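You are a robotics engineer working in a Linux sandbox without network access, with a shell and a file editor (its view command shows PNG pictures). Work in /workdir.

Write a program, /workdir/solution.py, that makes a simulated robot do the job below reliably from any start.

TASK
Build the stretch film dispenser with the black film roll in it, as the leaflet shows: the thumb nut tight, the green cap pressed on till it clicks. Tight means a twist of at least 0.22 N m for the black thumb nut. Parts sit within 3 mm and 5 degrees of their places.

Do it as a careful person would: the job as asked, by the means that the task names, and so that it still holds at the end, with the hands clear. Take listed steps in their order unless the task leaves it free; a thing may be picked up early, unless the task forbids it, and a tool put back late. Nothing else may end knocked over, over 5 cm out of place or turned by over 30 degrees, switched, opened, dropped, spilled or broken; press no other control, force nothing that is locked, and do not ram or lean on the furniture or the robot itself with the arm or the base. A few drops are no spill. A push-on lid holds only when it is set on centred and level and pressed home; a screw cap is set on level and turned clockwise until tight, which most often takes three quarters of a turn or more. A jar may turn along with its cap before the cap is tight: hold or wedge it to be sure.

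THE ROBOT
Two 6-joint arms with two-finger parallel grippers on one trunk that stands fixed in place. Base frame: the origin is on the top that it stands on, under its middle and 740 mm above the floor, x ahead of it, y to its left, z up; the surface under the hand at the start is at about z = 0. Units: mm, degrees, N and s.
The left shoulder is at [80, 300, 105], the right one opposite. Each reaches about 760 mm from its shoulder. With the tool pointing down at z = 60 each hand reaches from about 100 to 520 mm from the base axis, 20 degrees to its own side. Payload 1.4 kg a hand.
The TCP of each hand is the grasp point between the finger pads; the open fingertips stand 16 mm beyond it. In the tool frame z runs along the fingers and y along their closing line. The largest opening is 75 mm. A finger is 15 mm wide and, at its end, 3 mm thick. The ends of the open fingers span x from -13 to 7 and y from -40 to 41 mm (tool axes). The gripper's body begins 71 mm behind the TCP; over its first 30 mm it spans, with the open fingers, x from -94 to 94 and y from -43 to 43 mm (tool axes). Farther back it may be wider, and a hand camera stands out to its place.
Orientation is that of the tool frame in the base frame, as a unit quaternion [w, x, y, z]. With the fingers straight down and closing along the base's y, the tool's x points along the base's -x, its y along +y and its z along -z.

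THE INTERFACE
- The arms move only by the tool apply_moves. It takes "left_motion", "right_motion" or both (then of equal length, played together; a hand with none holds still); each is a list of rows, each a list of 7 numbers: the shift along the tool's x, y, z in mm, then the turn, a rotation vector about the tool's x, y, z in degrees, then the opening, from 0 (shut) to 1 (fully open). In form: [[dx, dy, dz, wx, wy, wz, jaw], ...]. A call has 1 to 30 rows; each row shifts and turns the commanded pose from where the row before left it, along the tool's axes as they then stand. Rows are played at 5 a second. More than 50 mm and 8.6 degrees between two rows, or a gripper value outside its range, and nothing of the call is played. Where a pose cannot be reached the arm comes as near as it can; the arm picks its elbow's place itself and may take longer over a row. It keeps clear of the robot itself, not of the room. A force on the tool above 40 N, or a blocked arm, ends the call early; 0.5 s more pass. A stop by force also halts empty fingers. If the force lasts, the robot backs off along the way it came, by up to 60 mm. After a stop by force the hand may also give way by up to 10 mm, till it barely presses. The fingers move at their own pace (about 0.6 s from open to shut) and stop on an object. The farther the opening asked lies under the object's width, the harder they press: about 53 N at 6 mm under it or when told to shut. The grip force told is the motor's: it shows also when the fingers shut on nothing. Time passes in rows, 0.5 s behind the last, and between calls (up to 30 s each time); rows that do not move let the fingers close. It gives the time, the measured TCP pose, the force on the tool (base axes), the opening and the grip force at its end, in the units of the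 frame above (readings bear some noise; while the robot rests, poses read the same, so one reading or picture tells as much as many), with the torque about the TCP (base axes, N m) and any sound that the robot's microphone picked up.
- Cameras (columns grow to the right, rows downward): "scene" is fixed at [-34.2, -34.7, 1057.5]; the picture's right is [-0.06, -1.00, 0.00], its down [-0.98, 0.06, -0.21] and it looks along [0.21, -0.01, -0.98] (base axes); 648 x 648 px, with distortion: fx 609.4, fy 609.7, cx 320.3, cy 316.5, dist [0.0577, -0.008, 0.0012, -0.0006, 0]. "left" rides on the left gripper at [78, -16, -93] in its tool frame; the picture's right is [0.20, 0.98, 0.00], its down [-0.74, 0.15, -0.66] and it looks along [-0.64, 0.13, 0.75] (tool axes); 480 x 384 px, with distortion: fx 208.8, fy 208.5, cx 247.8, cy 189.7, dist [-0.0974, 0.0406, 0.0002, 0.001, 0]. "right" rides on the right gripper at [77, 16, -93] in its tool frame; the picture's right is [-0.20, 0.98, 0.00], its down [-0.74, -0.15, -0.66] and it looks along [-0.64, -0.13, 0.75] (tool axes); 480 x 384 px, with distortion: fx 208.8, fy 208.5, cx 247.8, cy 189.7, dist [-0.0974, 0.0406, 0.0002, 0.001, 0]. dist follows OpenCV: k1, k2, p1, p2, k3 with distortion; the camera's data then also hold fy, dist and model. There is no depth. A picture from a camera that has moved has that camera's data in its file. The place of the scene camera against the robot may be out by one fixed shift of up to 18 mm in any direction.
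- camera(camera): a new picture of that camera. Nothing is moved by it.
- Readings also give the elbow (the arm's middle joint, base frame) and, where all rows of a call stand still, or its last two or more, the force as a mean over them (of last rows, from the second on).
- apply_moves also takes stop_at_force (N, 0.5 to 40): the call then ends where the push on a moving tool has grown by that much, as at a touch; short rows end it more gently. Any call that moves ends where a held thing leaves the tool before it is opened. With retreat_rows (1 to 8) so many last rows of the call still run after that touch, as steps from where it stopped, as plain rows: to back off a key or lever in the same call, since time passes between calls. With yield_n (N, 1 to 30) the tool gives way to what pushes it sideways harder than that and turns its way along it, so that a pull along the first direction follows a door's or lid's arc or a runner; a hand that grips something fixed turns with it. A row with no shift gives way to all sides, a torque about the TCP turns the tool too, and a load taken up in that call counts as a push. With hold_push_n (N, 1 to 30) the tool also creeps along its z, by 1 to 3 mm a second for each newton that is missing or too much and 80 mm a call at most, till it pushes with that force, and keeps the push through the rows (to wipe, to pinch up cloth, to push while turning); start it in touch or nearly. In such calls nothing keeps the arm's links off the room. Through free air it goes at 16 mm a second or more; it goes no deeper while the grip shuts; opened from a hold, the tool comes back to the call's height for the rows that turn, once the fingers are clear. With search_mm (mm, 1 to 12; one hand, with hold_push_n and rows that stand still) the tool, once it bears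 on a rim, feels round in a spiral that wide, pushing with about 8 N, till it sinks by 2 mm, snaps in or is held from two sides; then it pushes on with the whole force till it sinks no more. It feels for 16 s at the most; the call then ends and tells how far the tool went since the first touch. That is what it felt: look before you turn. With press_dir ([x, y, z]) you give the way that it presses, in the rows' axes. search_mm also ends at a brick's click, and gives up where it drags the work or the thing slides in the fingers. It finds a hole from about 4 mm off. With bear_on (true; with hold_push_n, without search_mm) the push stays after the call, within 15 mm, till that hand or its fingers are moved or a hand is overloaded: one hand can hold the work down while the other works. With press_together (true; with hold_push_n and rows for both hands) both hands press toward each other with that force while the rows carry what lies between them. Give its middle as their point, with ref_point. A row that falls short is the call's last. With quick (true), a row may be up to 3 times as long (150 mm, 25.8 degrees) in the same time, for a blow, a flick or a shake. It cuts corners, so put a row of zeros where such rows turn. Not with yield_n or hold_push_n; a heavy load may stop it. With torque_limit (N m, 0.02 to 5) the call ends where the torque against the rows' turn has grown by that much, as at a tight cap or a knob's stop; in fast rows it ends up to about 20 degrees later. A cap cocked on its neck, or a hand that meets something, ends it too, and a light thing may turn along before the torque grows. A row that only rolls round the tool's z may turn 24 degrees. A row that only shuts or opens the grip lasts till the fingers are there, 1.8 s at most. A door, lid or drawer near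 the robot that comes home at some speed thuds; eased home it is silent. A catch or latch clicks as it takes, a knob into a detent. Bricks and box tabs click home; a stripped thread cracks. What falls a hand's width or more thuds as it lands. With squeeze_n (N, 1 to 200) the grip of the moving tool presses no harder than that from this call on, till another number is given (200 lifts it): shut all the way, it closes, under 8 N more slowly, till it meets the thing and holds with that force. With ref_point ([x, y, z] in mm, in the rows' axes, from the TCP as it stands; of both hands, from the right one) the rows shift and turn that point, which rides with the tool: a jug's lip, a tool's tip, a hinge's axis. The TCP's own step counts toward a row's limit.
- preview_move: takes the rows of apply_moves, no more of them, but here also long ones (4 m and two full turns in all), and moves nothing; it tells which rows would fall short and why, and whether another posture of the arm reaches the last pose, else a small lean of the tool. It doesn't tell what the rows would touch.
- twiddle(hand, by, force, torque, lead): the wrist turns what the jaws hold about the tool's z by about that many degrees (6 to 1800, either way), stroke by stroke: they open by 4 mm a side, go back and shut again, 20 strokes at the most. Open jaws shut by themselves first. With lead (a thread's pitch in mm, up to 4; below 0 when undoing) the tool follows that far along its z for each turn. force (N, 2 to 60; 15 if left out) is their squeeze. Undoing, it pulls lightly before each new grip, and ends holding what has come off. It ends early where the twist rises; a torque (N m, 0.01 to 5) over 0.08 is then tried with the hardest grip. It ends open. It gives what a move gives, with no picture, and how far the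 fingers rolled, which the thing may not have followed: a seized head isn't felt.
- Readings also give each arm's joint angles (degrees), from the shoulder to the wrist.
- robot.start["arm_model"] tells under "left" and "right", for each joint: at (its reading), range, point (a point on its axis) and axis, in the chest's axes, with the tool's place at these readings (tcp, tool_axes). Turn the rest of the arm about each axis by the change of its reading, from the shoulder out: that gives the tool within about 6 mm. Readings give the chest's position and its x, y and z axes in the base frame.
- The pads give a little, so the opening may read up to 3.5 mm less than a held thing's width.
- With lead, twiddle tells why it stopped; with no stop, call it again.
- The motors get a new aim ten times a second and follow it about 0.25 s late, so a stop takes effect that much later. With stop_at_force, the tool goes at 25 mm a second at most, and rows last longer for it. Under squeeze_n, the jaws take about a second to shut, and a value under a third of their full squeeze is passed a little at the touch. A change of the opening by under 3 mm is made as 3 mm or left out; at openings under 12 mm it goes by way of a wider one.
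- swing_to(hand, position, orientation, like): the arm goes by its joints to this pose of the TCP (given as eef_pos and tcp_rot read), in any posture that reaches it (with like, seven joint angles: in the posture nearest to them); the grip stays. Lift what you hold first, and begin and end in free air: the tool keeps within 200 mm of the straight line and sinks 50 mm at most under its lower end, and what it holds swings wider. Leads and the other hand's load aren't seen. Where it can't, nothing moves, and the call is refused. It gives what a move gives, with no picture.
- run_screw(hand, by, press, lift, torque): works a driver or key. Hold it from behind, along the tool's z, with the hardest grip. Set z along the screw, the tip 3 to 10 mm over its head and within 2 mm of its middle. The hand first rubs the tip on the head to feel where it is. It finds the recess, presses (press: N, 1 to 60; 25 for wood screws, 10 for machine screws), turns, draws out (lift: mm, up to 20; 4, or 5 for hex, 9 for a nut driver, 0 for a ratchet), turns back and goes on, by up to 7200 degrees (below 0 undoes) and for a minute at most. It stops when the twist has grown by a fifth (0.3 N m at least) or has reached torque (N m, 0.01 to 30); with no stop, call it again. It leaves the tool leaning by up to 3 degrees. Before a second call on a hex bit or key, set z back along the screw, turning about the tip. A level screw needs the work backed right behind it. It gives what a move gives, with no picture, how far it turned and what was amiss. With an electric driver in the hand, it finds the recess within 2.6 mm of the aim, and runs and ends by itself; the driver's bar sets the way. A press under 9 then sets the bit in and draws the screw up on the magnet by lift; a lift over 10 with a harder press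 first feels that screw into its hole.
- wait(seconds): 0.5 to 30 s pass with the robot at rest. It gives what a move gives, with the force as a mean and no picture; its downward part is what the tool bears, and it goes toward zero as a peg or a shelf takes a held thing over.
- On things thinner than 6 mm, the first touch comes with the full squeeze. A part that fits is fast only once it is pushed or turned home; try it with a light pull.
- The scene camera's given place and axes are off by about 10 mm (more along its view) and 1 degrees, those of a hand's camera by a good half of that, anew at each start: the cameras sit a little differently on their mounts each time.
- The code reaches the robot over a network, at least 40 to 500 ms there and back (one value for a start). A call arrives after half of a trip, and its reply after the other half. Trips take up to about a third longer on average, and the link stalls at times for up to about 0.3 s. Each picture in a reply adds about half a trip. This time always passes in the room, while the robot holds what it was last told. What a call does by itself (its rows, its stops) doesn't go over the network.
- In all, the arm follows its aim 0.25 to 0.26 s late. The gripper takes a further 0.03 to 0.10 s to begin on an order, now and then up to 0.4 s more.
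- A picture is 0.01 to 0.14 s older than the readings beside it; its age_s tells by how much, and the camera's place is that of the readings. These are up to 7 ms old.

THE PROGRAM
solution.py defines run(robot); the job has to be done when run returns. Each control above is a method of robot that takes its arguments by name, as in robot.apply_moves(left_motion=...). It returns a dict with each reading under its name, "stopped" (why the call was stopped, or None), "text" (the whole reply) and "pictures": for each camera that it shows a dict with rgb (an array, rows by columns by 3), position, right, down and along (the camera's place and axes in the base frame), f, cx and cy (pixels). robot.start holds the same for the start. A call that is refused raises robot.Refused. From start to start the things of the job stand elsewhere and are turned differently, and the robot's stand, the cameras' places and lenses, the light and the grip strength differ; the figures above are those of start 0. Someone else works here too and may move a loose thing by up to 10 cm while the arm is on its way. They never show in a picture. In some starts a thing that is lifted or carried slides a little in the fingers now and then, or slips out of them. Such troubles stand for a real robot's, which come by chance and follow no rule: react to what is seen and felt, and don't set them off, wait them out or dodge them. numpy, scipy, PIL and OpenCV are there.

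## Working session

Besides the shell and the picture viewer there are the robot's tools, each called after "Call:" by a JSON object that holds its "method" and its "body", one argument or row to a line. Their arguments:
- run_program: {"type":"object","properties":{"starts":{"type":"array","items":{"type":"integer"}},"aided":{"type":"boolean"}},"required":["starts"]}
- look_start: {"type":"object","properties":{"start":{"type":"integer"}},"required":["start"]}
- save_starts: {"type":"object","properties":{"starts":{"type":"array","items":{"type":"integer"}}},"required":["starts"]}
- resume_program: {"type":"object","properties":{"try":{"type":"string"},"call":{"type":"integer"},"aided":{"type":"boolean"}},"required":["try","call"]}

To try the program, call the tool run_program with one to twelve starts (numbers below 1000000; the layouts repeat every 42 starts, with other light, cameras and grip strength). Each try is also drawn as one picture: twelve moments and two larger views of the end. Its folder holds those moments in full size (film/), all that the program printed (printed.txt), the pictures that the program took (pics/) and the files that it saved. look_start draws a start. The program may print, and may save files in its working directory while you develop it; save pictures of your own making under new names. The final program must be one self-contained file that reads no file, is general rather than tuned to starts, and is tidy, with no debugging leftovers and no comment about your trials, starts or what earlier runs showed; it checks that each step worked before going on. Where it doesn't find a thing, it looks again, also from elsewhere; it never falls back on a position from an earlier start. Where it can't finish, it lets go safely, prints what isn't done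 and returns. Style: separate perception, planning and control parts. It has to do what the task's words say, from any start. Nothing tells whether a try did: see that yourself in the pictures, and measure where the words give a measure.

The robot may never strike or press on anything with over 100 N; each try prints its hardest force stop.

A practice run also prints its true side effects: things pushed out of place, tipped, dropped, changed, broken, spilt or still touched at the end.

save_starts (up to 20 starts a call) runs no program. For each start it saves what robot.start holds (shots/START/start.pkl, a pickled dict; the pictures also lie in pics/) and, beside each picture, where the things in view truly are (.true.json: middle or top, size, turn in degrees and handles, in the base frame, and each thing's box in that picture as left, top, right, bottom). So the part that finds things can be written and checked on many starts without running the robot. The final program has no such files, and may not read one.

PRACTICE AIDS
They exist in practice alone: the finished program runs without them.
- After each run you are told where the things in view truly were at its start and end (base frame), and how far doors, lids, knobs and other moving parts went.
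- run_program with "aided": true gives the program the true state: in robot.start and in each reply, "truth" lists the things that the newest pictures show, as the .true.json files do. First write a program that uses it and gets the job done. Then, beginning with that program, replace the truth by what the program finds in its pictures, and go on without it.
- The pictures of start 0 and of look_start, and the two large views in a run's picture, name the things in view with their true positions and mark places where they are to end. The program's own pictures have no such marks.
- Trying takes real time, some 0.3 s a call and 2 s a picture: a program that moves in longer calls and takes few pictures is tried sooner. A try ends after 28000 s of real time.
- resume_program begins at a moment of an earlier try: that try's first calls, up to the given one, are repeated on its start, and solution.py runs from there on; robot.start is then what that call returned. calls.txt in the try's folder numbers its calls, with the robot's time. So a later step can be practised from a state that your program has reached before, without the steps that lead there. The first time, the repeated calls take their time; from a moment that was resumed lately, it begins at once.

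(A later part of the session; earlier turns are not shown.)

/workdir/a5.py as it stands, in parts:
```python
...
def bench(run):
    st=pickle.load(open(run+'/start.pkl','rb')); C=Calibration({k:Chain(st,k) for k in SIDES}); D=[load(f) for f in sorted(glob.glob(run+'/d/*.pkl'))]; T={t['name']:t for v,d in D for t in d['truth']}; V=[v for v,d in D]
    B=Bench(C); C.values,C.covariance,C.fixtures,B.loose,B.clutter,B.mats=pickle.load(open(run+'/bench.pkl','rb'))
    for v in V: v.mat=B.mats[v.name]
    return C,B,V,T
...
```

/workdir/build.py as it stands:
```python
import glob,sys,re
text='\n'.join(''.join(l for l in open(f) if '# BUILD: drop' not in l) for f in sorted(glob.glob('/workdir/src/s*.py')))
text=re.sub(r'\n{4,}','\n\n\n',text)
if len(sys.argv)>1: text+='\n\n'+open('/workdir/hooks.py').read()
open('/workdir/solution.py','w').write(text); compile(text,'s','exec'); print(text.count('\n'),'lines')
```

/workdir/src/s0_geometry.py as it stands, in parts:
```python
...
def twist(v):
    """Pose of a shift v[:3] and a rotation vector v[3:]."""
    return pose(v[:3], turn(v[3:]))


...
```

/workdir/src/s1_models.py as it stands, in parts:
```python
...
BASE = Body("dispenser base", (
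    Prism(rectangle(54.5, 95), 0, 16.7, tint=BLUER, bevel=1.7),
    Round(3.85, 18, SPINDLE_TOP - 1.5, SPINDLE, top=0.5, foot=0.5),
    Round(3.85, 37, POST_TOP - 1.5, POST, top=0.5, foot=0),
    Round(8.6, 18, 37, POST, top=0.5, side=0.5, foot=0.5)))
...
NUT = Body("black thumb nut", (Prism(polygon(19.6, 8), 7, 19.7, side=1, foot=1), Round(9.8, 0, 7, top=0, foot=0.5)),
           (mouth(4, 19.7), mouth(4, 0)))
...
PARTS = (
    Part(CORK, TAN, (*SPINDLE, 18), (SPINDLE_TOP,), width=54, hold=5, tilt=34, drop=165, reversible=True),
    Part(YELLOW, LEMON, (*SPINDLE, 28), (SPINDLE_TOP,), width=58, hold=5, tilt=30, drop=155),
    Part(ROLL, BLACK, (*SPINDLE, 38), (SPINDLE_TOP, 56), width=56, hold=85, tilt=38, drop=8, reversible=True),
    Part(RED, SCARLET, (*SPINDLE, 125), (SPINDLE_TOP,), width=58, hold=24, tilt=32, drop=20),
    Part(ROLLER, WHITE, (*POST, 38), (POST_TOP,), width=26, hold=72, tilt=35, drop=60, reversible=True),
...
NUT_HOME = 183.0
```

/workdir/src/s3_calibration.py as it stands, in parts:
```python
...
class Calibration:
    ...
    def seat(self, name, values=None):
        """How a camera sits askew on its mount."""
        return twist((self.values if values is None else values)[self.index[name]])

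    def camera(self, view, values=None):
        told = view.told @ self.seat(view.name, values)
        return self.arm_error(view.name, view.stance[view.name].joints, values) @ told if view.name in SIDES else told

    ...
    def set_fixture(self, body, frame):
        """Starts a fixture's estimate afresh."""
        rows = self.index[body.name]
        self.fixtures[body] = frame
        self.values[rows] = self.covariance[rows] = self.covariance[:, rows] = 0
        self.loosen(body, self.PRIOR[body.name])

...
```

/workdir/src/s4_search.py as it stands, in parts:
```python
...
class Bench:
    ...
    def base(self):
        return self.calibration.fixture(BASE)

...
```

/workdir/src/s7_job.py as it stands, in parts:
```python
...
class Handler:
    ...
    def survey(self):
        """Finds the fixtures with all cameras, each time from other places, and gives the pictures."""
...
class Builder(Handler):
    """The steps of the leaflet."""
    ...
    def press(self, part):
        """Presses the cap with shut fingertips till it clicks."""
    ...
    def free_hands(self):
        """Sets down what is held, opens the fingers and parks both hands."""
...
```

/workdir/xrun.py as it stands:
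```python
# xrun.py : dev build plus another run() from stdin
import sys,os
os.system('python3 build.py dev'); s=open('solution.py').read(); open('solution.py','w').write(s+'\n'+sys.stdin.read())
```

Call:
{"method": "run_program", "body": {
  "starts": [40,41,414238,327054,971809,255135,848789,241029,403211,83702]
}}

```text
start 40: the program ran to its end; ended at 1004 s after 635 calls; force stops 0; side effects: none; picture: runs/054_start40/film.png
truly, at the start (base frame, mm): cork brake disc middle [143.0, 97.0, 5.0], turned 63.0 degrees; yellow core plug middle [274.0, 332.0, 14.0], turned -8.0 degrees; black film roll middle [411.0, 365.0, 53.0], turned -93.0 degrees; red core plug middle [367.0, 236.0, 18.0], turned 74.0 degrees; white guide roller middle [338.0, -95.0, 69.0], turned -90.0 degrees; bridge bar middle [271.0, -42.0, 23.0], turned -87.0 degrees; brass collar middle [84.0, -110.0, 6.0], turned 145.0 degrees; black thumb nut middle [366.0, -188.0, 10.0], turned 149.0 degrees; green end cap middle [159.0, -201.0, 9.0], turned -49.0 degrees; amber shade middle [345.0, 440.0, 43.0], turned 90.0 degrees; blue plug middle [317.0, -445.0, 7.0], turned -90.0 degrees; dispenser base middle [255.0, 165.0, 98.0], turned -90.0 degrees; leaflet middle [596.0, 166.0, 133.0], turned -90.0 degrees; spares carton middle [620.0, -275.0, 55.0], turned 93.0 degrees; amber shade middle [395.0, 520.0, 43.0], turned 90.0 degrees; silver knob middle [230.0, 450.0, 9.0], turned 90.0 degrees
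truly, at the end (base frame, mm): cork brake disc middle [255.0, 208.0, 23.0], turned 73.0 degrees; yellow core plug middle [256.0, 207.0, 42.0], turned -59.0 degrees; black film roll middle [256.0, 207.0, 90.0], turned -99.0 degrees; red core plug middle [256.0, 208.0, 143.0], turned 144.0 degrees; white guide roller middle [256.0, 122.0, 99.0], turned -49.0 degrees; bridge bar middle [256.0, 166.0, 166.0], turned -90.0 degrees; brass collar middle [256.0, 207.0, 177.0], turned -126.0 degrees; black thumb nut middle [255.0, 208.0, 193.0], turned 148.0 degrees; green end cap middle [255.0, 123.0, 180.0], turned -45.0 degrees; amber shade middle [345.0, 440.0, 43.0], turned 90.0 degrees; blue plug middle [317.0, -445.0, 7.0], turned -90.0 degrees; amber shade middle [295.0, 520.0, 43.0], turned 90.0 degrees; silver knob middle [230.0, 450.0, 9.0], turned 90.0 degrees; amber shade middle [395.0, 520.0, 43.0], turned 90.0 degrees; silver knob middle [210.0, 520.0, 9.0], turned 90.0 degrees; dispenser base middle [255.0, 165.0, 98.0], turned -90.0 degrees
The dispenser is built.

start 41: the program ran to its end; ended at 1246 s after 730 calls; force stops 0; side effects: none; picture: runs/054_start41/film.png
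truly, at the start (base frame, mm): cork brake disc middle [183.0, 141.0, 5.0], turned 34.0 degrees; yellow core plug middle [417.0, 169.0, 14.0], turned 173.0 degrees; black film roll middle [77.0, 148.0, 53.0], turned 152.0 degrees; red core plug middle [503.0, -70.0, 18.0], turned -109.0 degrees; white guide roller middle [388.0, -195.0, 69.0], turned -90.0 degrees; bridge bar middle [330.0, -144.0, 23.0], turned -86.0 degrees; brass collar middle [422.0, 42.0, 6.0], turned 18.0 degrees; black thumb nut middle [233.0, -279.0, 10.0], turned 88.0 degrees; green end cap middle [393.0, -12.0, 9.0], turned -112.0 degrees; amber shade middle [395.0, 340.0, 43.0], turned 90.0 degrees; amber shade middle [445.0, 420.0, 43.0], turned 90.0 degrees; amber shade middle [345.0, 420.0, 43.0], turned 90.0 degrees; silver knob middle [280.0, 350.0, 9.0], turned 90.0 degrees; silver knob middle [260.0, 420.0, 9.0], turned 90.0 degrees; brass sleeve middle [435.0, 535.0, 15.0], turned 90.0 degrees; dispenser base middle [305.0, 65.0, 98.0], turned -90.0 degrees
truly, at the end (base frame, mm): cork brake disc middle [305.0, 107.0, 23.0], turned 82.0 degrees; yellow core plug middle [306.0, 108.0, 42.0], turned 160.0 degrees; black film roll middle [306.0, 108.0, 90.0], turned 157.0 degrees; red core plug middle [305.0, 108.0, 143.0], turned 30.0 degrees; white guide roller middle [305.0, 23.0, 99.0], turned -55.0 degrees; bridge bar middle [305.0, 66.0, 166.0], turned -91.0 degrees; brass collar middle [306.0, 108.0, 177.0], turned 96.0 degrees; black thumb nut middle [305.0, 107.0, 193.0], turned 154.0 degrees; green end cap middle [305.0, 22.0, 180.0], turned 165.0 degrees; amber shade middle [345.0, 420.0, 43.0], turned 90.0 degrees; silver knob middle [280.0, 350.0, 9.0], turned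 90.0 degrees; silver knob middle [260.0, 420.0, 9.0], turned 90.0 degrees; amber shade middle [395.0, 340.0, 43.0], turned 90.0 degrees; amber shade middle [445.0, 420.0, 43.0], turned 90.0 degrees; blue plug middle [367.0, -545.0, 7.0], turned -90.0 degrees; table lamp base middle [310.0, 620.0, 41.0], turned -90.0 degrees
Setback: the black film roll is not where it was
The dispenser is built.

start 414238: the program ran to its end; ended at 1054 s after 690 calls; force stops 0; side effects: none; picture: runs/054_start414238/film.png
truly, at the start (base frame, mm): cork brake disc middle [132.0, 165.0, 5.0], turned 43.0 degrees; yellow core plug middle [490.0, 202.0, 14.0], turned 13.0 degrees; black film roll middle [370.0, 273.0, 53.0], turned 35.0 degrees; red core plug middle [445.0, 35.0, 18.0], turned 71.0 degrees; white guide roller middle [388.0, -145.0, 69.0], turned -90.0 degrees; bridge bar middle [338.0, -97.0, 23.0], turned -94.0 degrees; brass collar middle [208.0, 81.0, 6.0], turned 153.0 degrees; black thumb nut middle [192.0, 259.0, 10.0], turned 97.0 degrees; green end cap middle [159.0, -44.0, 9.0], turned -32.0 degrees; amber shade middle [395.0, 390.0, 43.0], turned 90.0 degrees; silver knob middle [280.0, 400.0, 9.0], turned 90.0 degrees; amber shade middle [445.0, 470.0, 43.0], turned 90.0 degrees; amber shade middle [345.0, 470.0, 43.0], turned 90.0 degrees; dispenser base middle [305.0, 115.0, 98.0], turned -90.0 degrees; blue plug middle [367.0, -495.0, 7.0], turned -90.0 degrees; silver knob middle [260.0, 470.0, 9.0], turned 90.0 degrees
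truly, at the end (base frame, mm): cork brake disc middle [305.0, 158.0, 23.0], turned 15.0 degrees; yellow core plug middle [305.0, 158.0, 42.0], turned -17.0 degrees; black film roll middle [305.0, 158.0, 90.0], turned 4.0 degrees; red core plug middle [305.0, 157.0, 143.0], turned 115.0 degrees; white guide roller middle [306.0, 73.0, 99.0], turned -61.0 degrees; bridge bar middle [306.0, 116.0, 166.0], turned -90.0 degrees; brass collar middle [306.0, 157.0, 177.0], turned 152.0 degrees; black thumb nut middle [305.0, 158.0, 193.0], turned 26.0 degrees; green end cap middle [305.0, 73.0, 180.0], turned 1.0 degrees; amber shade middle [345.0, 470.0, 43.0], turned 90.0 degrees; amber shade middle [395.0, 390.0, 43.0], turned 90.0 degrees; silver knob middle [280.0, 400.0, 9.0], turned 90.0 degrees; silver knob middle [260.0, 470.0, 9.0], turned 90.0 degrees; amber shade middle [445.0, 470.0, 43.0], turned 90.0 degrees; blue plug middle [367.0, -495.0, 7.0], turned -90.0 degrees; brass sleeve middle [435.0, 585.0, 15.0], turned 90.0 degrees
The dispenser is built.

start 327054: the program ran to its end; ended at 1173 s after 705 calls; force stops 0; side effects: none; picture: runs/054_start327054/film.png
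truly, at the start (base frame, mm): cork brake disc middle [169.0, -22.0, 5.0], turned 90.0 degrees; yellow core plug middle [457.0, 14.0, 14.0], turned 161.0 degrees; black film roll middle [224.0, 171.0, 53.0], turned 63.0 degrees; red core plug middle [495.0, -272.0, 18.0], turned -116.0 degrees; white guide roller middle [388.0, -245.0, 69.0], turned -90.0 degrees; bridge bar middle [334.0, -193.0, 23.0], turned -91.0 degrees; brass collar middle [68.0, -56.0, 6.0], turned 101.0 degrees; black thumb nut middle [195.0, 4.0, 11.0], turned -48.0 degrees; green end cap middle [389.0, 57.0, 9.0], turned 179.0 degrees; amber shade middle [395.0, 290.0, 43.0], turned 90.0 degrees; amber shade middle [445.0, 370.0, 43.0], turned 90.0 degrees; amber shade middle [345.0, 370.0, 43.0], turned 90.0 degrees; silver knob middle [280.0, 300.0, 9.0], turned 90.0 degrees; brass sleeve middle [435.0, 485.0, 15.0], turned 90.0 degrees; brass sleeve middle [435.0, 570.0, 15.0], turned 90.0 degrees; table lamp base middle [310.0, 570.0, 41.0], turned -90.0 degrees
truly, at the end (base frame, mm): cork brake disc middle [305.0, 58.0, 23.0], turned 89.0 degrees; yellow core plug middle [305.0, 57.0, 42.0], turned 93.0 degrees; black film roll middle [305.0, 57.0, 90.0], turned 23.0 degrees; red core plug middle [305.0, 58.0, 143.0], turned -71.0 degrees; white guide roller middle [305.0, -28.0, 99.0], turned -55.0 degrees; bridge bar middle [305.0, 14.0, 166.0], turned -90.0 degrees; brass collar middle [305.0, 58.0, 177.0], turned 26.0 degrees; black thumb nut middle [305.0, 58.0, 193.0], turned -71.0 degrees; green end cap middle [305.0, -27.0, 182.0], turned -50.0 degrees; amber shade middle [345.0, 370.0, 43.0], turned 90.0 degrees; silver knob middle [260.0, 370.0, 9.0], turned 90.0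 degrees; silver knob middle [280.0, 300.0, 9.0], turned 90.0 degrees; amber shade middle [395.0, 290.0, 43.0], turned 90.0 degrees; amber shade middle [445.0, 370.0, 43.0], turned 90.0 degrees; table lamp base middle [310.0, 570.0, 41.0], turned -90.0 degrees; blue plug middle [367.0, -595.0, 7.0], turned -90.0 degrees
The dispenser is built.

start 971809: the program ran to its end; ended at 1066 s after 685 calls; force stops 0; side effects: none; picture: runs/054_start971809/film.png
truly, at the start (base frame, mm): cork brake disc middle [485.0, 219.0, 5.0], turned 155.0 degrees; yellow core plug middle [420.0, -40.0, 14.0], turned -108.0 degrees; black film roll middle [127.0, 102.0, 53.0], turned -17.0 degrees; red core plug middle [450.0, 77.0, 18.0], turned 171.0 degrees; white guide roller middle [388.0, -245.0, 69.0], turned -90.0 degrees; bridge bar middle [324.0, -198.0, 23.0], turned -90.0 degrees; brass collar middle [259.0, -112.0, 6.0], turned 52.0 degrees; black thumb nut middle [486.0, -236.0, 10.0], turned 81.0 degrees; green end cap middle [511.0, 33.0, 9.0], turned 72.0 degrees; amber shade middle [395.0, 290.0, 43.0], turned 90.0 degrees; amber shade middle [445.0, 370.0, 43.0], turned 90.0 degrees; amber shade middle [345.0, 370.0, 43.0], turned 90.0 degrees; silver knob middle [280.0, 300.0, 9.0], turned 90.0 degrees; silver knob middle [260.0, 370.0, 9.0], turned 90.0 degrees; brass sleeve middle [435.0, 485.0, 15.0], turned 90.0 degrees; brass sleeve middle [435.0, 570.0, 15.0], turned 90.0 degrees
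truly, at the end (base frame, mm): cork brake disc middle [305.0, 58.0, 23.0], turned 116.0 degrees; yellow core plug middle [305.0, 57.0, 42.0], turned -88.0 degrees; black film roll middle [305.0, 56.0, 90.0], turned -13.0 degrees; red core plug middle [305.0, 57.0, 143.0], turned 174.0 degrees; white guide roller middle [306.0, -27.0, 99.0], turned -56.0 degrees; bridge bar middle [305.0, 15.0, 166.0], turned -91.0 degrees; brass collar middle [305.0, 58.0, 177.0], turned 21.0 degrees; black thumb nut middle [305.0, 58.0, 193.0], turned 87.0 degrees; green end cap middle [305.0, -27.0, 180.0], turned 105.0 degrees; amber shade middle [345.0, 370.0, 43.0], turned 90.0 degrees; silver knob middle [260.0, 370.0, 9.0], turned 90.0 degrees; silver knob middle [280.0, 300.0, 9.0], turned 90.0 degrees; amber shade middle [395.0, 290.0, 43.0], turned 90.0 degrees; amber shade middle [445.0, 370.0, 43.0], turned 90.0 degrees; table lamp base middle [310.0, 570.0, 41.0], turned -90.0 degrees; blue plug middle [367.0, -595.0, 7.0], turned -90.0 degrees
The dispenser is built.

start 255135: the program ran to its end; ended at 1056 s after 707 calls; force stops 0; side effects: none; picture: runs/054_start255135/film.png
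truly, at the start (base frame, mm): cork brake disc middle [170.0, 195.0, 5.0], turned -175.0 degrees; yellow core plug middle [262.0, 189.0, 14.0], turned -124.0 degrees; black film roll middle [481.0, 120.0, 53.0], turned -14.0 degrees; red core plug middle [111.0, 73.0, 18.0], turned -43.0 degrees; white guide roller middle [388.0, -245.0, 69.0], turned -90.0 degrees; bridge bar middle [333.0, -197.0, 23.0], turned -89.0 degrees; brass collar middle [335.0, -309.0, 6.0], turned 40.0 degrees; black thumb nut middle [162.0, -57.0, 10.0], turned -148.0 degrees; green end cap middle [474.0, -143.0, 9.0], turned 102.0 degrees; amber shade middle [395.0, 290.0, 43.0], turned 90.0 degrees; amber shade middle [445.0, 370.0, 43.0], turned 90.0 degrees; amber shade middle [345.0, 370.0, 43.0], turned 90.0 degrees; silver knob middle [260.0, 370.0, 9.0], turned 90.0 degrees; brass sleeve middle [435.0, 485.0, 15.0], turned 90.0 degrees; brass sleeve middle [435.0, 570.0, 15.0], turned 90.0 degrees; table lamp base middle [310.0, 570.0, 41.0], turned -90.0 degrees
truly, at the end (base frame, mm): cork brake disc middle [305.0, 58.0, 23.0], turned 139.0 degrees; yellow core plug middle [305.0, 57.0, 42.0], turned -146.0 degrees; black film roll middle [306.0, 57.0, 90.0], turned -24.0 degrees; red core plug middle [306.0, 58.0, 143.0], turned -24.0 degrees; white guide roller middle [305.0, -27.0, 99.0], turned -55.0 degrees; bridge bar middle [305.0, 15.0, 166.0], turned -91.0 degrees; brass collar middle [306.0, 57.0, 177.0], turned 99.0 degrees; black thumb nut middle [305.0, 58.0, 193.0], turned -170.0 degrees; green end cap middle [305.0, -27.0, 180.0], turned 146.0 degrees; amber shade middle [345.0, 370.0, 43.0], turned 90.0 degrees; silver knob middle [260.0, 370.0, 9.0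], turned 90.0 degrees; silver knob middle [280.0, 300.0, 9.0], turned 90.0 degrees; amber shade middle [395.0, 290.0, 43.0], turned 90.0 degrees; amber shade middle [445.0, 370.0, 43.0], turned 90.0 degrees; table lamp base middle [310.0, 570.0, 41.0], turned -90.0 degrees; brass sleeve middle [435.0, 485.0, 15.0], turned 90.0 degrees
The dispenser is built.

start 848789: the program ran to its end; ended at 1534 s after 857 calls; force stops 0; side effects: none; picture: runs/054_start848789/film.png
truly, at the start (base frame, mm): cork brake disc middle [452.0, -36.0, 5.0], turned 30.0 degrees; black film roll middle [91.0, 92.0, 53.0], turned -134.0 degrees; red core plug middle [460.0, -119.0, 18.0], turned 175.0 degrees; white guide roller middle [388.0, -245.0, 69.0], turned -90.0 degrees; bridge bar middle [330.0, -200.0, 23.0], turned -90.0 degrees; brass collar middle [493.0, 91.0, 6.0], turned -169.0 degrees; black thumb nut middle [413.0, 154.0, 10.0], turned -158.0 degrees; green end cap middle [220.0, -267.0, 9.0], turned 95.0 degrees; amber shade middle [395.0, 290.0, 43.0], turned 90.0 degrees; amber shade middle [445.0, 370.0, 43.0], turned 90.0 degrees; amber shade middle [345.0, 370.0, 43.0], turned 90.0 degrees; silver knob middle [280.0, 300.0, 9.0], turned 90.0 degrees; silver knob middle [260.0, 370.0, 9.0], turned 90.0 degrees; brass sleeve middle [435.0, 485.0, 15.0], turned 90.0 degrees; brass sleeve middle [435.0, 570.0, 15.0], turned 90.0 degrees; table lamp base middle [310.0, 570.0, 41.0], turned -90.0 degrees
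truly, at the end (base frame, mm): cork brake disc middle [304.0, 57.0, 23.0], turned 95.0 degrees; yellow core plug middle [306.0, 57.0, 42.0], turned 2.0 degrees; black film roll middle [306.0, 57.0, 90.0], turned -99.0 degrees; red core plug middle [306.0, 58.0, 143.0], turned -135.0 degrees; white guide roller middle [305.0, -28.0, 99.0], turned -55.0 degrees; bridge bar middle [305.0, 16.0, 166.0], turned -90.0 degrees; brass collar middle [305.0, 57.0, 177.0], turned -126.0 degrees; black thumb nut middle [305.0, 58.0, 193.0], turned 149.0 degrees; green end cap middle [305.0, -27.0, 180.0], turned 164.0 degrees; amber shade middle [345.0, 370.0, 43.0], turned 90.0 degrees; silver knob middle [260.0, 370.0, 9.0], turned 90.0 degrees; silver knob middle [280.0, 300.0, 9.0], turned 90.0 degrees; amber shade middle [395.0, 290.0, 43.0], turned 90.0 degrees; amber shade middle [445.0, 370.0, 43.0], turned 90.0 degrees; table lamp base middle [310.0, 570.0, 41.0], turned -90.0 degrees; blue plug middle [367.0, -595.0, 7.0], turned -90.0 degrees
Setback: no way to take the brass collar
Setback: no way to take the brass collar
Setback: no way to take the brass collar
The dispenser is built.

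start 241029: the program ran to its end; ended at 1327 s after 736 calls; force stops 0; side effects: none; picture: runs/054_start241029/film.png
truly, at the start (base frame, mm): cork brake disc middle [156.0, 26.0, 5.0], turned -178.0 degrees; yellow core plug middle [222.0, 155.0, 14.0], turned -166.0 degrees; black film roll middle [441.0, 105.0, 53.0], turned -149.0 degrees; red core plug middle [481.0, 5.0, 18.0], turned 77.0 degrees; white guide roller middle [388.0, -294.0, 69.0], turned -89.0 degrees; bridge bar middle [330.0, -250.0, 23.0], turned -90.0 degrees; brass collar middle [266.0, -332.0, 11.0], turned -26.0 degrees; black thumb nut middle [499.0, -243.0, 10.0], turned -82.0 degrees; green end cap middle [488.0, -60.0, 9.0], turned -91.0 degrees; amber shade middle [445.0, 320.0, 43.0], turned 90.0 degrees; amber shade middle [395.0, 240.0, 43.0], turned 90.0 degrees; amber shade middle [345.0, 320.0, 43.0], turned 90.0 degrees; silver knob middle [260.0, 320.0, 9.0], turned 90.0 degrees; brass sleeve middle [435.0, 435.0, 15.0], turned 90.0 degrees; brass sleeve middle [435.0, 520.0, 15.0], turned 90.0 degrees; table lamp base middle [310.0, 520.0, 41.0], turned -90.0 degrees
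truly, at the end (base frame, mm): cork brake disc middle [305.0, 8.0, 23.0], turned -152.0 degrees; yellow core plug middle [306.0, 8.0, 42.0], turned 160.0 degrees; black film roll middle [306.0, 8.0, 90.0], turned -169.0 degrees; red core plug middle [305.0, 8.0, 143.0], turned 54.0 degrees; white guide roller middle [305.0, -78.0, 99.0], turned -48.0 degrees; bridge bar middle [305.0, -34.0, 166.0], turned -90.0 degrees; brass collar middle [305.0, 8.0, 177.0], turned 118.0 degrees; black thumb nut middle [305.0, 8.0, 193.0], turned -98.0 degrees; green end cap middle [305.0, -77.0, 180.0], turned -50.0 degrees; amber shade middle [345.0, 320.0, 43.0], turned 90.0 degrees; silver knob middle [260.0, 320.0, 9.0], turned 90.0 degrees; amber shade middle [445.0, 320.0, 43.0], turned 90.0 degrees; amber shade middle [395.0, 240.0, 43.0], turned 90.0 degrees; silver knob middle [280.0, 250.0, 9.0], turned 90.0 degrees; table lamp base middle [310.0, 520.0, 41.0], turned -90.0 degrees; brass sleeve middle [435.0, 435.0, 15.0], turned 90.0 degrees
The dispenser is built.

start 403211: the program ran to its end; ended at 1360 s after 742 calls; force stops 0; side effects: none; picture: runs/054_start403211/film.png
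truly, at the start (base frame, mm): cork brake disc middle [452.0, -36.0, 5.0], turned 30.0 degrees; yellow core plug middle [253.0, 181.0, 14.0], turned 26.0 degrees; black film roll middle [91.0, 92.0, 53.0], turned -134.0 degrees; red core plug middle [460.0, -119.0, 18.0], turned 175.0 degrees; white guide roller middle [388.0, -245.0, 69.0], turned -90.0 degrees; bridge bar middle [330.0, -200.0, 23.0], turned -90.0 degrees; brass collar middle [493.0, 91.0, 6.0], turned -169.0 degrees; black thumb nut middle [413.0, 154.0, 10.0], turned -158.0 degrees; green end cap middle [220.0, -267.0, 9.0], turned 95.0 degrees; amber shade middle [395.0, 290.0, 43.0], turned 90.0 degrees; amber shade middle [445.0, 370.0, 43.0], turned 90.0 degrees; amber shade middle [345.0, 370.0, 43.0], turned 90.0 degrees; silver knob middle [260.0, 370.0, 9.0], turned 90.0 degrees; brass sleeve middle [435.0, 485.0, 15.0], turned 90.0 degrees; brass sleeve middle [435.0, 570.0, 15.0], turned 90.0 degrees; table lamp base middle [310.0, 570.0, 41.0], turned -90.0 degrees
truly, at the end (base frame, mm): cork brake disc middle [305.0, 58.0, 23.0], turned 106.0 degrees; yellow core plug middle [305.0, 57.0, 42.0], turned 16.0 degrees; black film roll middle [305.0, 57.0, 90.0], turned -129.0 degrees; red core plug middle [305.0, 57.0, 143.0], turned -135.0 degrees; white guide roller middle [305.0, -28.0, 99.0], turned -55.0 degrees; bridge bar middle [305.0, 16.0, 166.0], turned -90.0 degrees; brass collar middle [306.0, 57.0, 177.0], turned 154.0 degrees; black thumb nut middle [305.0, 58.0, 193.0], turned 131.0 degrees; green end cap middle [305.0, -27.0, 180.0], turned 175.0 degrees; amber shade middle [345.0, 370.0, 43.0], turned 90.0 degrees; silver knob middle [260.0, 370.0, 9.0],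 turned 90.0 degrees; silver knob middle [280.0, 300.0, 9.0], turned 90.0 degrees; amber shade middle [395.0, 290.0, 43.0], turned 90.0 degrees; amber shade middle [445.0, 370.0, 43.0], turned 90.0 degrees; table lamp base middle [310.0, 570.0, 41.0], turned -90.0 degrees; brass sleeve middle [435.0, 485.0, 15.0], turned 90.0 degrees
Setback: no way to take the brass collar
Setback: the green end cap is not where it was
The dispenser is built.

start 83702: the program ran to its end; ended at 1363 s after 677 calls; force stops 0; side effects: none; picture: runs/054_start83702/film.png
truly, at the start (base frame, mm): cork brake disc middle [466.0, 206.0, 5.0], turned 161.0 degrees; yellow core plug middle [66.0, 125.0, 14.0], turned -68.0 degrees; black film roll middle [302.0, 252.0, 53.0], turned -159.0 degrees; red core plug middle [98.0, -93.0, 18.0], turned 46.0 degrees; white guide roller middle [338.0, -195.0, 69.0], turned -90.0 degrees; bridge bar middle [275.0, -148.0, 23.0], turned -86.0 degrees; brass collar middle [142.0, 45.0, 6.0], turned 62.0 degrees; black thumb nut middle [386.0, -2.0, 10.0], turned 161.0 degrees; green end cap middle [146.0, -193.0, 9.0], turned -114.0 degrees; amber shade middle [345.0, 340.0, 43.0], turned 90.0 degrees; amber shade middle [395.0, 420.0, 43.0], turned 90.0 degrees; amber shade middle [295.0, 420.0, 43.0], turned 90.0 degrees; silver knob middle [230.0, 350.0, 9.0], turned 90.0 degrees; spares carton middle [620.0, -375.0, 55.0], turned 93.0 degrees; silver knob middle [210.0, 420.0, 9.0], turned 90.0 degrees; brass sleeve middle [385.0, 535.0, 15.0], turned 90.0 degrees
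truly, at the end (base frame, mm): cork brake disc middle [255.0, 107.0, 23.0], turned 121.0 degrees; yellow core plug middle [256.0, 107.0, 42.0], turned -111.0 degrees; black film roll middle [256.0, 107.0, 90.0], turned 161.0 degrees; red core plug middle [255.0, 107.0, 143.0], turned 127.0 degrees; white guide roller middle [255.0, 23.0, 99.0], turned -59.0 degrees; bridge bar middle [254.0, 65.0, 166.0], turned -90.0 degrees; brass collar middle [255.0, 107.0, 177.0], turned 96.0 degrees; black thumb nut middle [255.0, 108.0, 193.0], turned -173.0 degrees; green end cap middle [255.0, 23.0, 180.0], turned -43.0 degrees; amber shade middle [295.0, 420.0, 43.0], turned 90.0 degrees; amber shade middle [345.0, 340.0, 43.0], turned 90.0 degrees; amber shade middle [395.0, 420.0, 43.0], turned 90.0 degrees; silver knob middle [230.0, 350.0, 9.0], turned 90.0 degrees; silver knob middle [210.0, 420.0, 9.0], turned 90.0 degrees; blue plug middle [317.0, -545.0, 7.0], turned -90.0 degrees; brass sleeve middle [385.0, 535.0, 15.0], turned 90.0 degrees
The dispenser is built.
```

```bash
cd /workdir; ls runs/054_start327054 runs/054_start327054/film; tail -45 runs/054_start327054/calls.txt | tr '\n' ';'; echo; for d in runs/04[1-9]* runs/05[0-2]*; do [ -f $d/log.txt ] && grep -q snap $d/log.txt && echo "$(basename $d): $(./lg $(basename $d) | sed -n '/heard: snap/,$p' | grep -E 'snap|measure cap|press|thread' | sed -e 's/moved.*truth/truth/' -e 's/>>.*heard/heard/' | cut -c1-70 | tr '\n' '|')"; done | cut -c1-260
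```

```text
runs/054_start327054:
calls.txt
film
film.png
pics
printed.txt
solution.py

runs/054_start327054/film:
00_0s.png
01_31s.png
02_84s.png
03_121s.png
04_175s.png
05_244s.png
06_410s.png
07_572s.png
08_749s.png
09_880s.png
10_1030s.png
11_1173s.png
661 1117.3 s camera;662 1119.6 s preview_move;663 1120.5 s apply_moves;664 1120.6 s camera;665 1123.4 s apply_moves;666 1124.9 s apply_moves;667 1125.0 s camera;668 1126.5 s apply_moves;669 1127.7 s apply_moves;670 1128.5 s apply_moves;671 1129.3 s apply_moves;672 1130.2 s apply_moves;673 1131.6 s apply_moves;674 1133.5 s apply_moves;675 1134.5 s apply_moves;676 1137.6 s apply_moves;677 1139.4 s apply_moves;678 1140.2 s apply_moves;679 1141.8 s apply_moves;680 1145.2 s apply_moves;681 1146.1 s apply_moves;682 1146.2 s camera;683 1146.6 s camera;684 1146.8 s camera;685 1149.4 s apply_moves;686 1149.5 s camera;687 1149.7 s camera;688 1151.7 s apply_moves;689 1152.5 s apply_moves;690 1153.3 s apply_moves;691 1154.2 s apply_moves;692 1155.0 s apply_moves;693 1155.8 s apply_moves;694 1156.8 s apply_moves;695 1156.9 s camera;696 1157.1 s camera;697 1159.9 s apply_moves;698 1160.7 s apply_moves;699 1162.2 s apply_moves;700 1163.6 s apply_moves;701 1163.7 s camera;702 1163.9 s camera;703 1166.1 s apply_moves;704 1169.6 s apply_moves;705 1173.2 s apply_moves;
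041_start10:  721 1121 heard: snap']| 722 1122 thread foot 173.5 1s| 728 1127 #100 measure cap truth [0. -42.] z172.0 tilt0 0.5s| 728 1127 press 0s|
041_start17:  760 1099 heard: snap']| 762 1102 press 1s|
041_start21:  764 1134 heard: snap']| 766 1137 press 1s|
041_start22:  773 1188 heard: snap']| 775 1190 press 0s|
041_start26:  834 1357 heard: snap']| 836 1359 press 1s|
041_start7:  735 1044 heard: snap']| 736 1045 thread foot 173.5 1s| 742 1050 #109 measure cap truth [0. -42.] z172.0 tilt0 0.8s| 742 1050 press 0s|
046_start14:  736 1039 heard: snap']| 739 1043 press 1s|
046_start33:  655 1144 heard: snap']| 660 1152 press 1s|
046_start42:  712 1067 heard: snap']| 717 1074 press 1s|
046_start45:  753 1125 heard: snap']| 756 1131 press 1s|
046_start46:  745 1150 heard: snap']| 747 1153 press 1s|
046_start47:  699 1094 heard: snap']| 701 1096 press 1s|
046_start50:  773 1120 heard: snap']| 776 1123 press 1s|
046_start65:  669 1113 heard: snap']| 672 1117 press 1s|
046_start79:  703 978 heard: snap']| 705 981 press 1s|
046_start80:  658 1043 heard: snap']| 662 1049 press 1s|
046_start81:  761 1174 heard: snap']| 766 1181 press 1s|
049_start43:  743 1113 heard: snap']| 745 1116 press 1s|
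049_start44:  768 1492 heard: snap']| 770 1495 press 1s|
049_start48:  675 1183 heard: snap']| 677 1186 press 1s|
049_start51:  955 1681 heard: snap']| 957 1685 press 1s|
049_start53:  732 1369 heard: snap']| 734 1372 press 1s|
049_start54:  737 1066 heard: snap']| 738 1067 thread foot 173.1 1s| 742 1070 #107 measure cap truth [0. -42.] z172.0 tilt0 0.8s| 742 1070 press 0s|
049_start55: 1078 1758 heard: snap']|1080 1761 press 1s|
049_start57:  823 1264 heard: snap']| 825 1267 press 1s|
049_start58:  661 1133 heard: snap']| 663 1136 press 1s|
049_start60:  729 1389 heard: snap']| 731 1393 press 1s|
049_start61:  670 1094 heard: snap']| 672 1097 press 1s|
049_start62:  691 1047 heard: snap']| 693 1050 press 1s|
052_start119:  818 1156 heard: snap']| 820 1156 #109 measure cap truth [0. -43.] z172.0 tilt2 1.2s| 822 1160 thread SETBACK something holds the left hand up| 865 1263 #111 measure cap truth [0. -43.] z172.0 tilt0 1.3s| 865 1263 press 0s|
052_start66:  691 1108 heard: snap']| 693 1111 press 1s|
052_start69:  675 1015 heard: snap']| 677 1018 press 1s|
052_start70:  810 1482 heard: snap']| 812 1485 press 1s|
052_start71:  691 1197 heard: snap']| 693 1200 press 1s|
052_start72:  699 1075 heard: snap']| 701 1077 press 1s|
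052_start73:  699 1027 heard: snap']| 701 1029 press 1s|
052_start74:  672 1008 heard: snap']| 674 1010 press 1s|
052_start76:  719 1056 heard: snap']| 722 1059 press 1s|
052_start78:  833 1549 heard: snap']| 835 1552 press 1s|
052_start87:  638 1004 heard: snap']| 640 1006 press 1s|
```

View /workdir/runs/054_start327054/film.png

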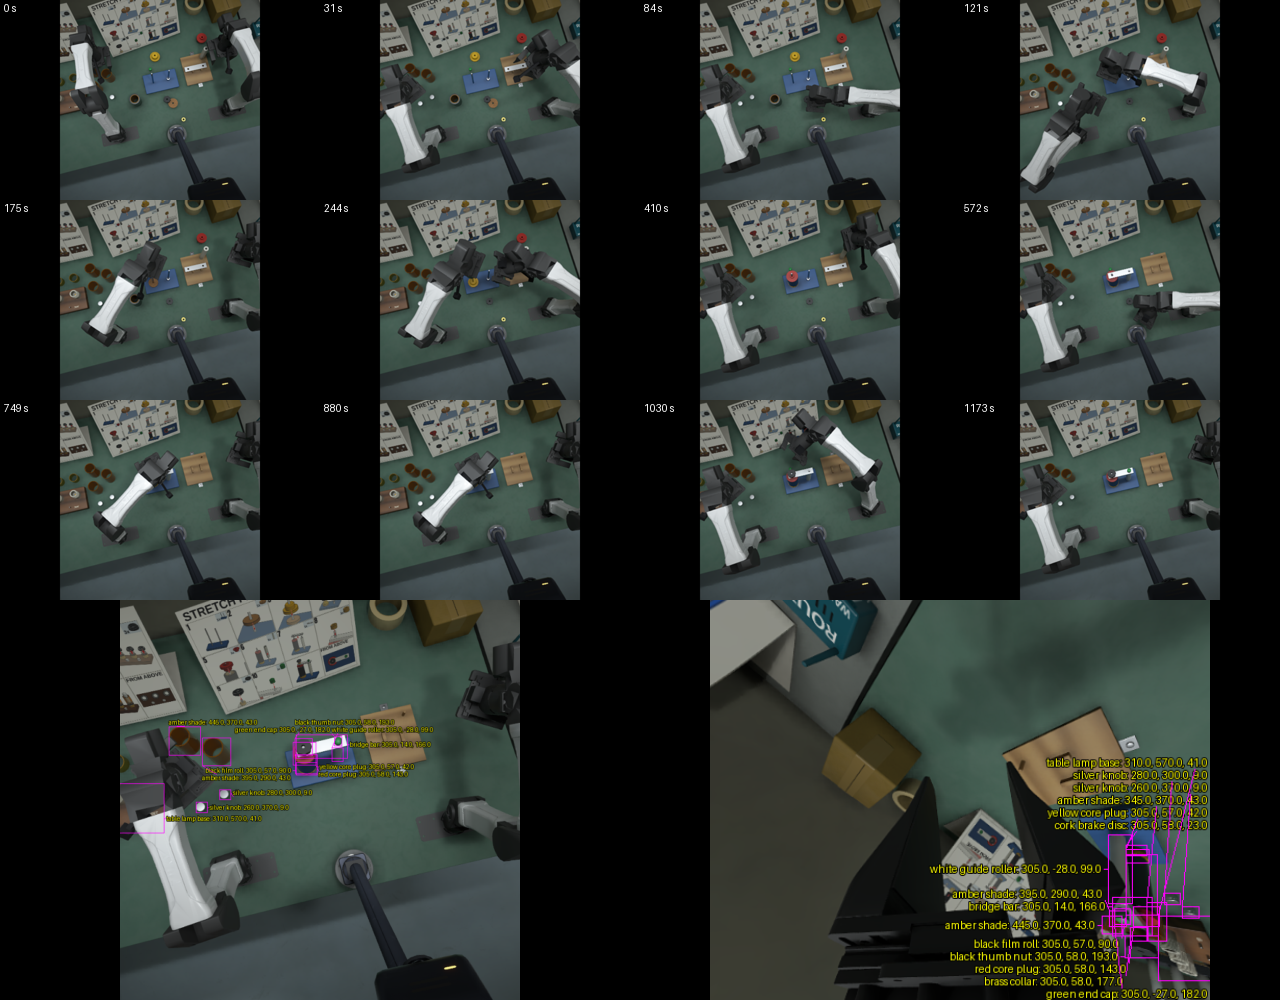

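```bash
cd /workdir; python3 xrun.py <<'E'
def _run(robot):
    print([l for l in robot.start.get('text','').split('\n') if not l.startswith(('left_','left j','chest','right_j','right_el','right j'))][:12])
    def cap(r):
        tr=r.get('truth') or []; print([t for t in (tr.get('things',[]) if isinstance(tr,dict) else tr) if 'cap' in t['name']])
    cap(robot.camera(camera='scene')); cap(robot.camera(camera='left')); cap(robot.camera(camera='right'))
    if robot.start['t']<1170: return
    robot.start['pictures']={n:robot.camera(camera=n)['pictures'][n] for n in ('left','right','scene')}
    if 'arm_model' not in robot.start: print('no arm model'); return
    b=Builder(robot); b.survey()
    if b.bench.base[1,1]<0: b.rig.calibration.set_fixture(BASE,b.bench.base@twist([0,0,0,0,0,180]))
    for p in PARTS: b.bench.mounted[p]=twist([*p.seat[:2],NUT_HOME if p.body is NUT else p.seat[2],0,0,90])
    b.survey(); b.rig.sounds.clear()
    try: b.press(PARTS[-1])
    except Setback as e: print(e)
    print('sounds',b.rig.sounds); b.free_hands(); cap(robot.camera(camera='scene'))
E
```

```text
2307 lines
```

Call:
{"method": "resume_program", "body": {
  "try": "054_start327054",
  "call": 705,
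  "aided": true
}}

```text
start 327054: the program ran to its end; ended at 1360 s after 81 calls; force stops 0; side effects: none; picture: runs/055_start327054/film.png
truly, at the start (base frame, mm): cork brake disc middle [169.0, -22.0, 5.0], turned 90.0 degrees; yellow core plug middle [457.0, 14.0, 14.0], turned 161.0 degrees; black film roll middle [224.0, 171.0, 53.0], turned 63.0 degrees; red core plug middle [495.0, -272.0, 18.0], turned -116.0 degrees; white guide roller middle [388.0, -245.0, 69.0], turned -90.0 degrees; bridge bar middle [334.0, -193.0, 23.0], turned -91.0 degrees; brass collar middle [68.0, -56.0, 6.0], turned 101.0 degrees; black thumb nut middle [195.0, 4.0, 11.0], turned -48.0 degrees; green end cap middle [389.0, 57.0, 9.0], turned 179.0 degrees; amber shade middle [395.0, 290.0, 43.0], turned 90.0 degrees; amber shade middle [445.0, 370.0, 43.0], turned 90.0 degrees; amber shade middle [345.0, 370.0, 43.0], turned 90.0 degrees; silver knob middle [280.0, 300.0, 9.0], turned 90.0 degrees; brass sleeve middle [435.0, 485.0, 15.0], turned 90.0 degrees; brass sleeve middle [435.0, 570.0, 15.0], turned 90.0 degrees; table lamp base middle [310.0, 570.0, 41.0], turned -90.0 degrees
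truly, at the end (base frame, mm): cork brake disc middle [305.0, 58.0, 23.0], turned 89.0 degrees; yellow core plug middle [305.0, 57.0, 42.0], turned 93.0 degrees; black film roll middle [305.0, 57.0, 90.0], turned 23.0 degrees; red core plug middle [305.0, 58.0, 143.0], turned -71.0 degrees; white guide roller middle [305.0, -28.0, 99.0], turned -55.0 degrees; bridge bar middle [305.0, 14.0, 166.0], turned -90.0 degrees; brass collar middle [305.0, 58.0, 177.0], turned 26.0 degrees; black thumb nut middle [305.0, 58.0, 193.0], turned -71.0 degrees; green end cap middle [305.0, -27.0, 182.0], turned -50.0 degrees; amber shade middle [345.0, 370.0, 43.0], turned 90.0 degrees; silver knob middle [260.0, 370.0, 9.0], turned 90.0 degrees; silver knob middle [280.0, 300.0, 9.0], turned 90.0 degrees; amber shade middle [395.0, 290.0, 43.0], turned 90.0 degrees; amber shade middle [445.0, 370.0, 43.0], turned 90.0 degrees; table lamp base middle [310.0, 570.0, 41.0], turned -90.0 degrees; brass sleeve middle [435.0, 485.0, 15.0], turned 90.0 degrees
['t: 1173.2', 'right_eef_pos: [282.7, -378.5, 250.9]', 'right_tcp_rot: [0.135, -0.5, 0.841, -0.156]', 'right_force: [1.9, 0.6, 3.9]', 'right_wrist_torque: [0.0, 0.01, -0.06]', 'right_finger_gap: 45.6', 'right_finger_force: 0.1']
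[{'name': 'green end cap', 'centre': [305.0, -27.0, 182.0], 'size': [18.0, 18.0, 17.0], 'yaw': -50.0, 'tilt': 0, 'foot_top_z': [173.0, 190.0]}]
[{'name': 'green end cap', 'centre': [305.0, -27.0, 182.0], 'size': [18.0, 18.0, 17.0], 'yaw': -50.0, 'tilt': 0, 'foot_top_z': [173.0, 190.0]}]
[{'name': 'green end cap', 'centre': [305.0, -27.0, 182.0], 'size': [18.0, 18.0, 17.0], 'yaw': -50.0, 'tilt': 0, 'foot_top_z': [173.0, 190.0]}]
the green end cap has not clicked
sounds []
[{'name': 'green end cap', 'centre': [305.0, -27.0, 182.0], 'size': [18.0, 18.0, 17.0], 'yaw': -50.0, 'tilt': 0, 'foot_top_z': [173.0, 190.0]}]
real 120 cpu 64 robot 1359
```

```bash
cd /workdir; ./lg 055_start327054 | tail -24 | cut -c1-190; ls runs/055_start327054/film
```

```text
 27 1207 #0 find_fixtures True [307.8 14.7] 179 40.6s
 57 1294 #1 find_fixtures True [302.4 17.7] -0 18.5s
 62 1320 #2 measure cap moved [0.4 0.6 1.5] in base [0.7 -42.8 174.5] axis [0.1 -0.] sup 0.84 truth [0. -42.] z173.0 tilt0 0.7s
 71 1340 force right [-4.8, -3.9, 20.1]
 72 1342 force right [-5.0, -3.4, 21.6]
 73 1344 force right [-5.5, -4.7, 23.0]
 74 1346 force right [-5.9, -5.2, 24.7]
 75 1348 force right [-7.2, -5.8, 27.3]
 76 1350 force right [-6.9, -8.1, 28.8]
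 78 1354 press SETBACK the green end cap has not clicked
00_0s.png
01_43s.png
02_103s.png
03_165s.png
04_232s.png
05_383s.png
06_541s.png
07_791s.png
08_928s.png
09_1147s.png
10_1207s.png
11_1360s.png
```

```bash
cd /workdir; python3 build.py; md5sum solution.py runs/054_start40/solution.py; python3 -c "
import random
r=random.SystemRandom(); s=[r.randrange(1000,999999) for _ in range(12)]; print(s,[x%42 for x in s])"; for d in runs/052* runs/049*; do ./lg $(basename $d) | sed -n '/=== nut/,/heard: snap/p' | grep -c force; done | tr '\n' ' '
```

```text
2223 lines
4e6d17e657c192600c850889f69ac106  solution.py
4e6d17e657c192600c850889f69ac106  runs/054_start40/solution.py
[906910, 354964, 401109, 340230, 62360, 845108, 710893, 685540, 695203, 855072, 227355, 51500] [4, 22, 9, 30, 32, 26, 1, 16, 19, 36, 9, 8]
0 0 0 0 0 0 0 0 0 0 0 0 0 0 0 0 0 0 0 0 0 0 0 0 
```

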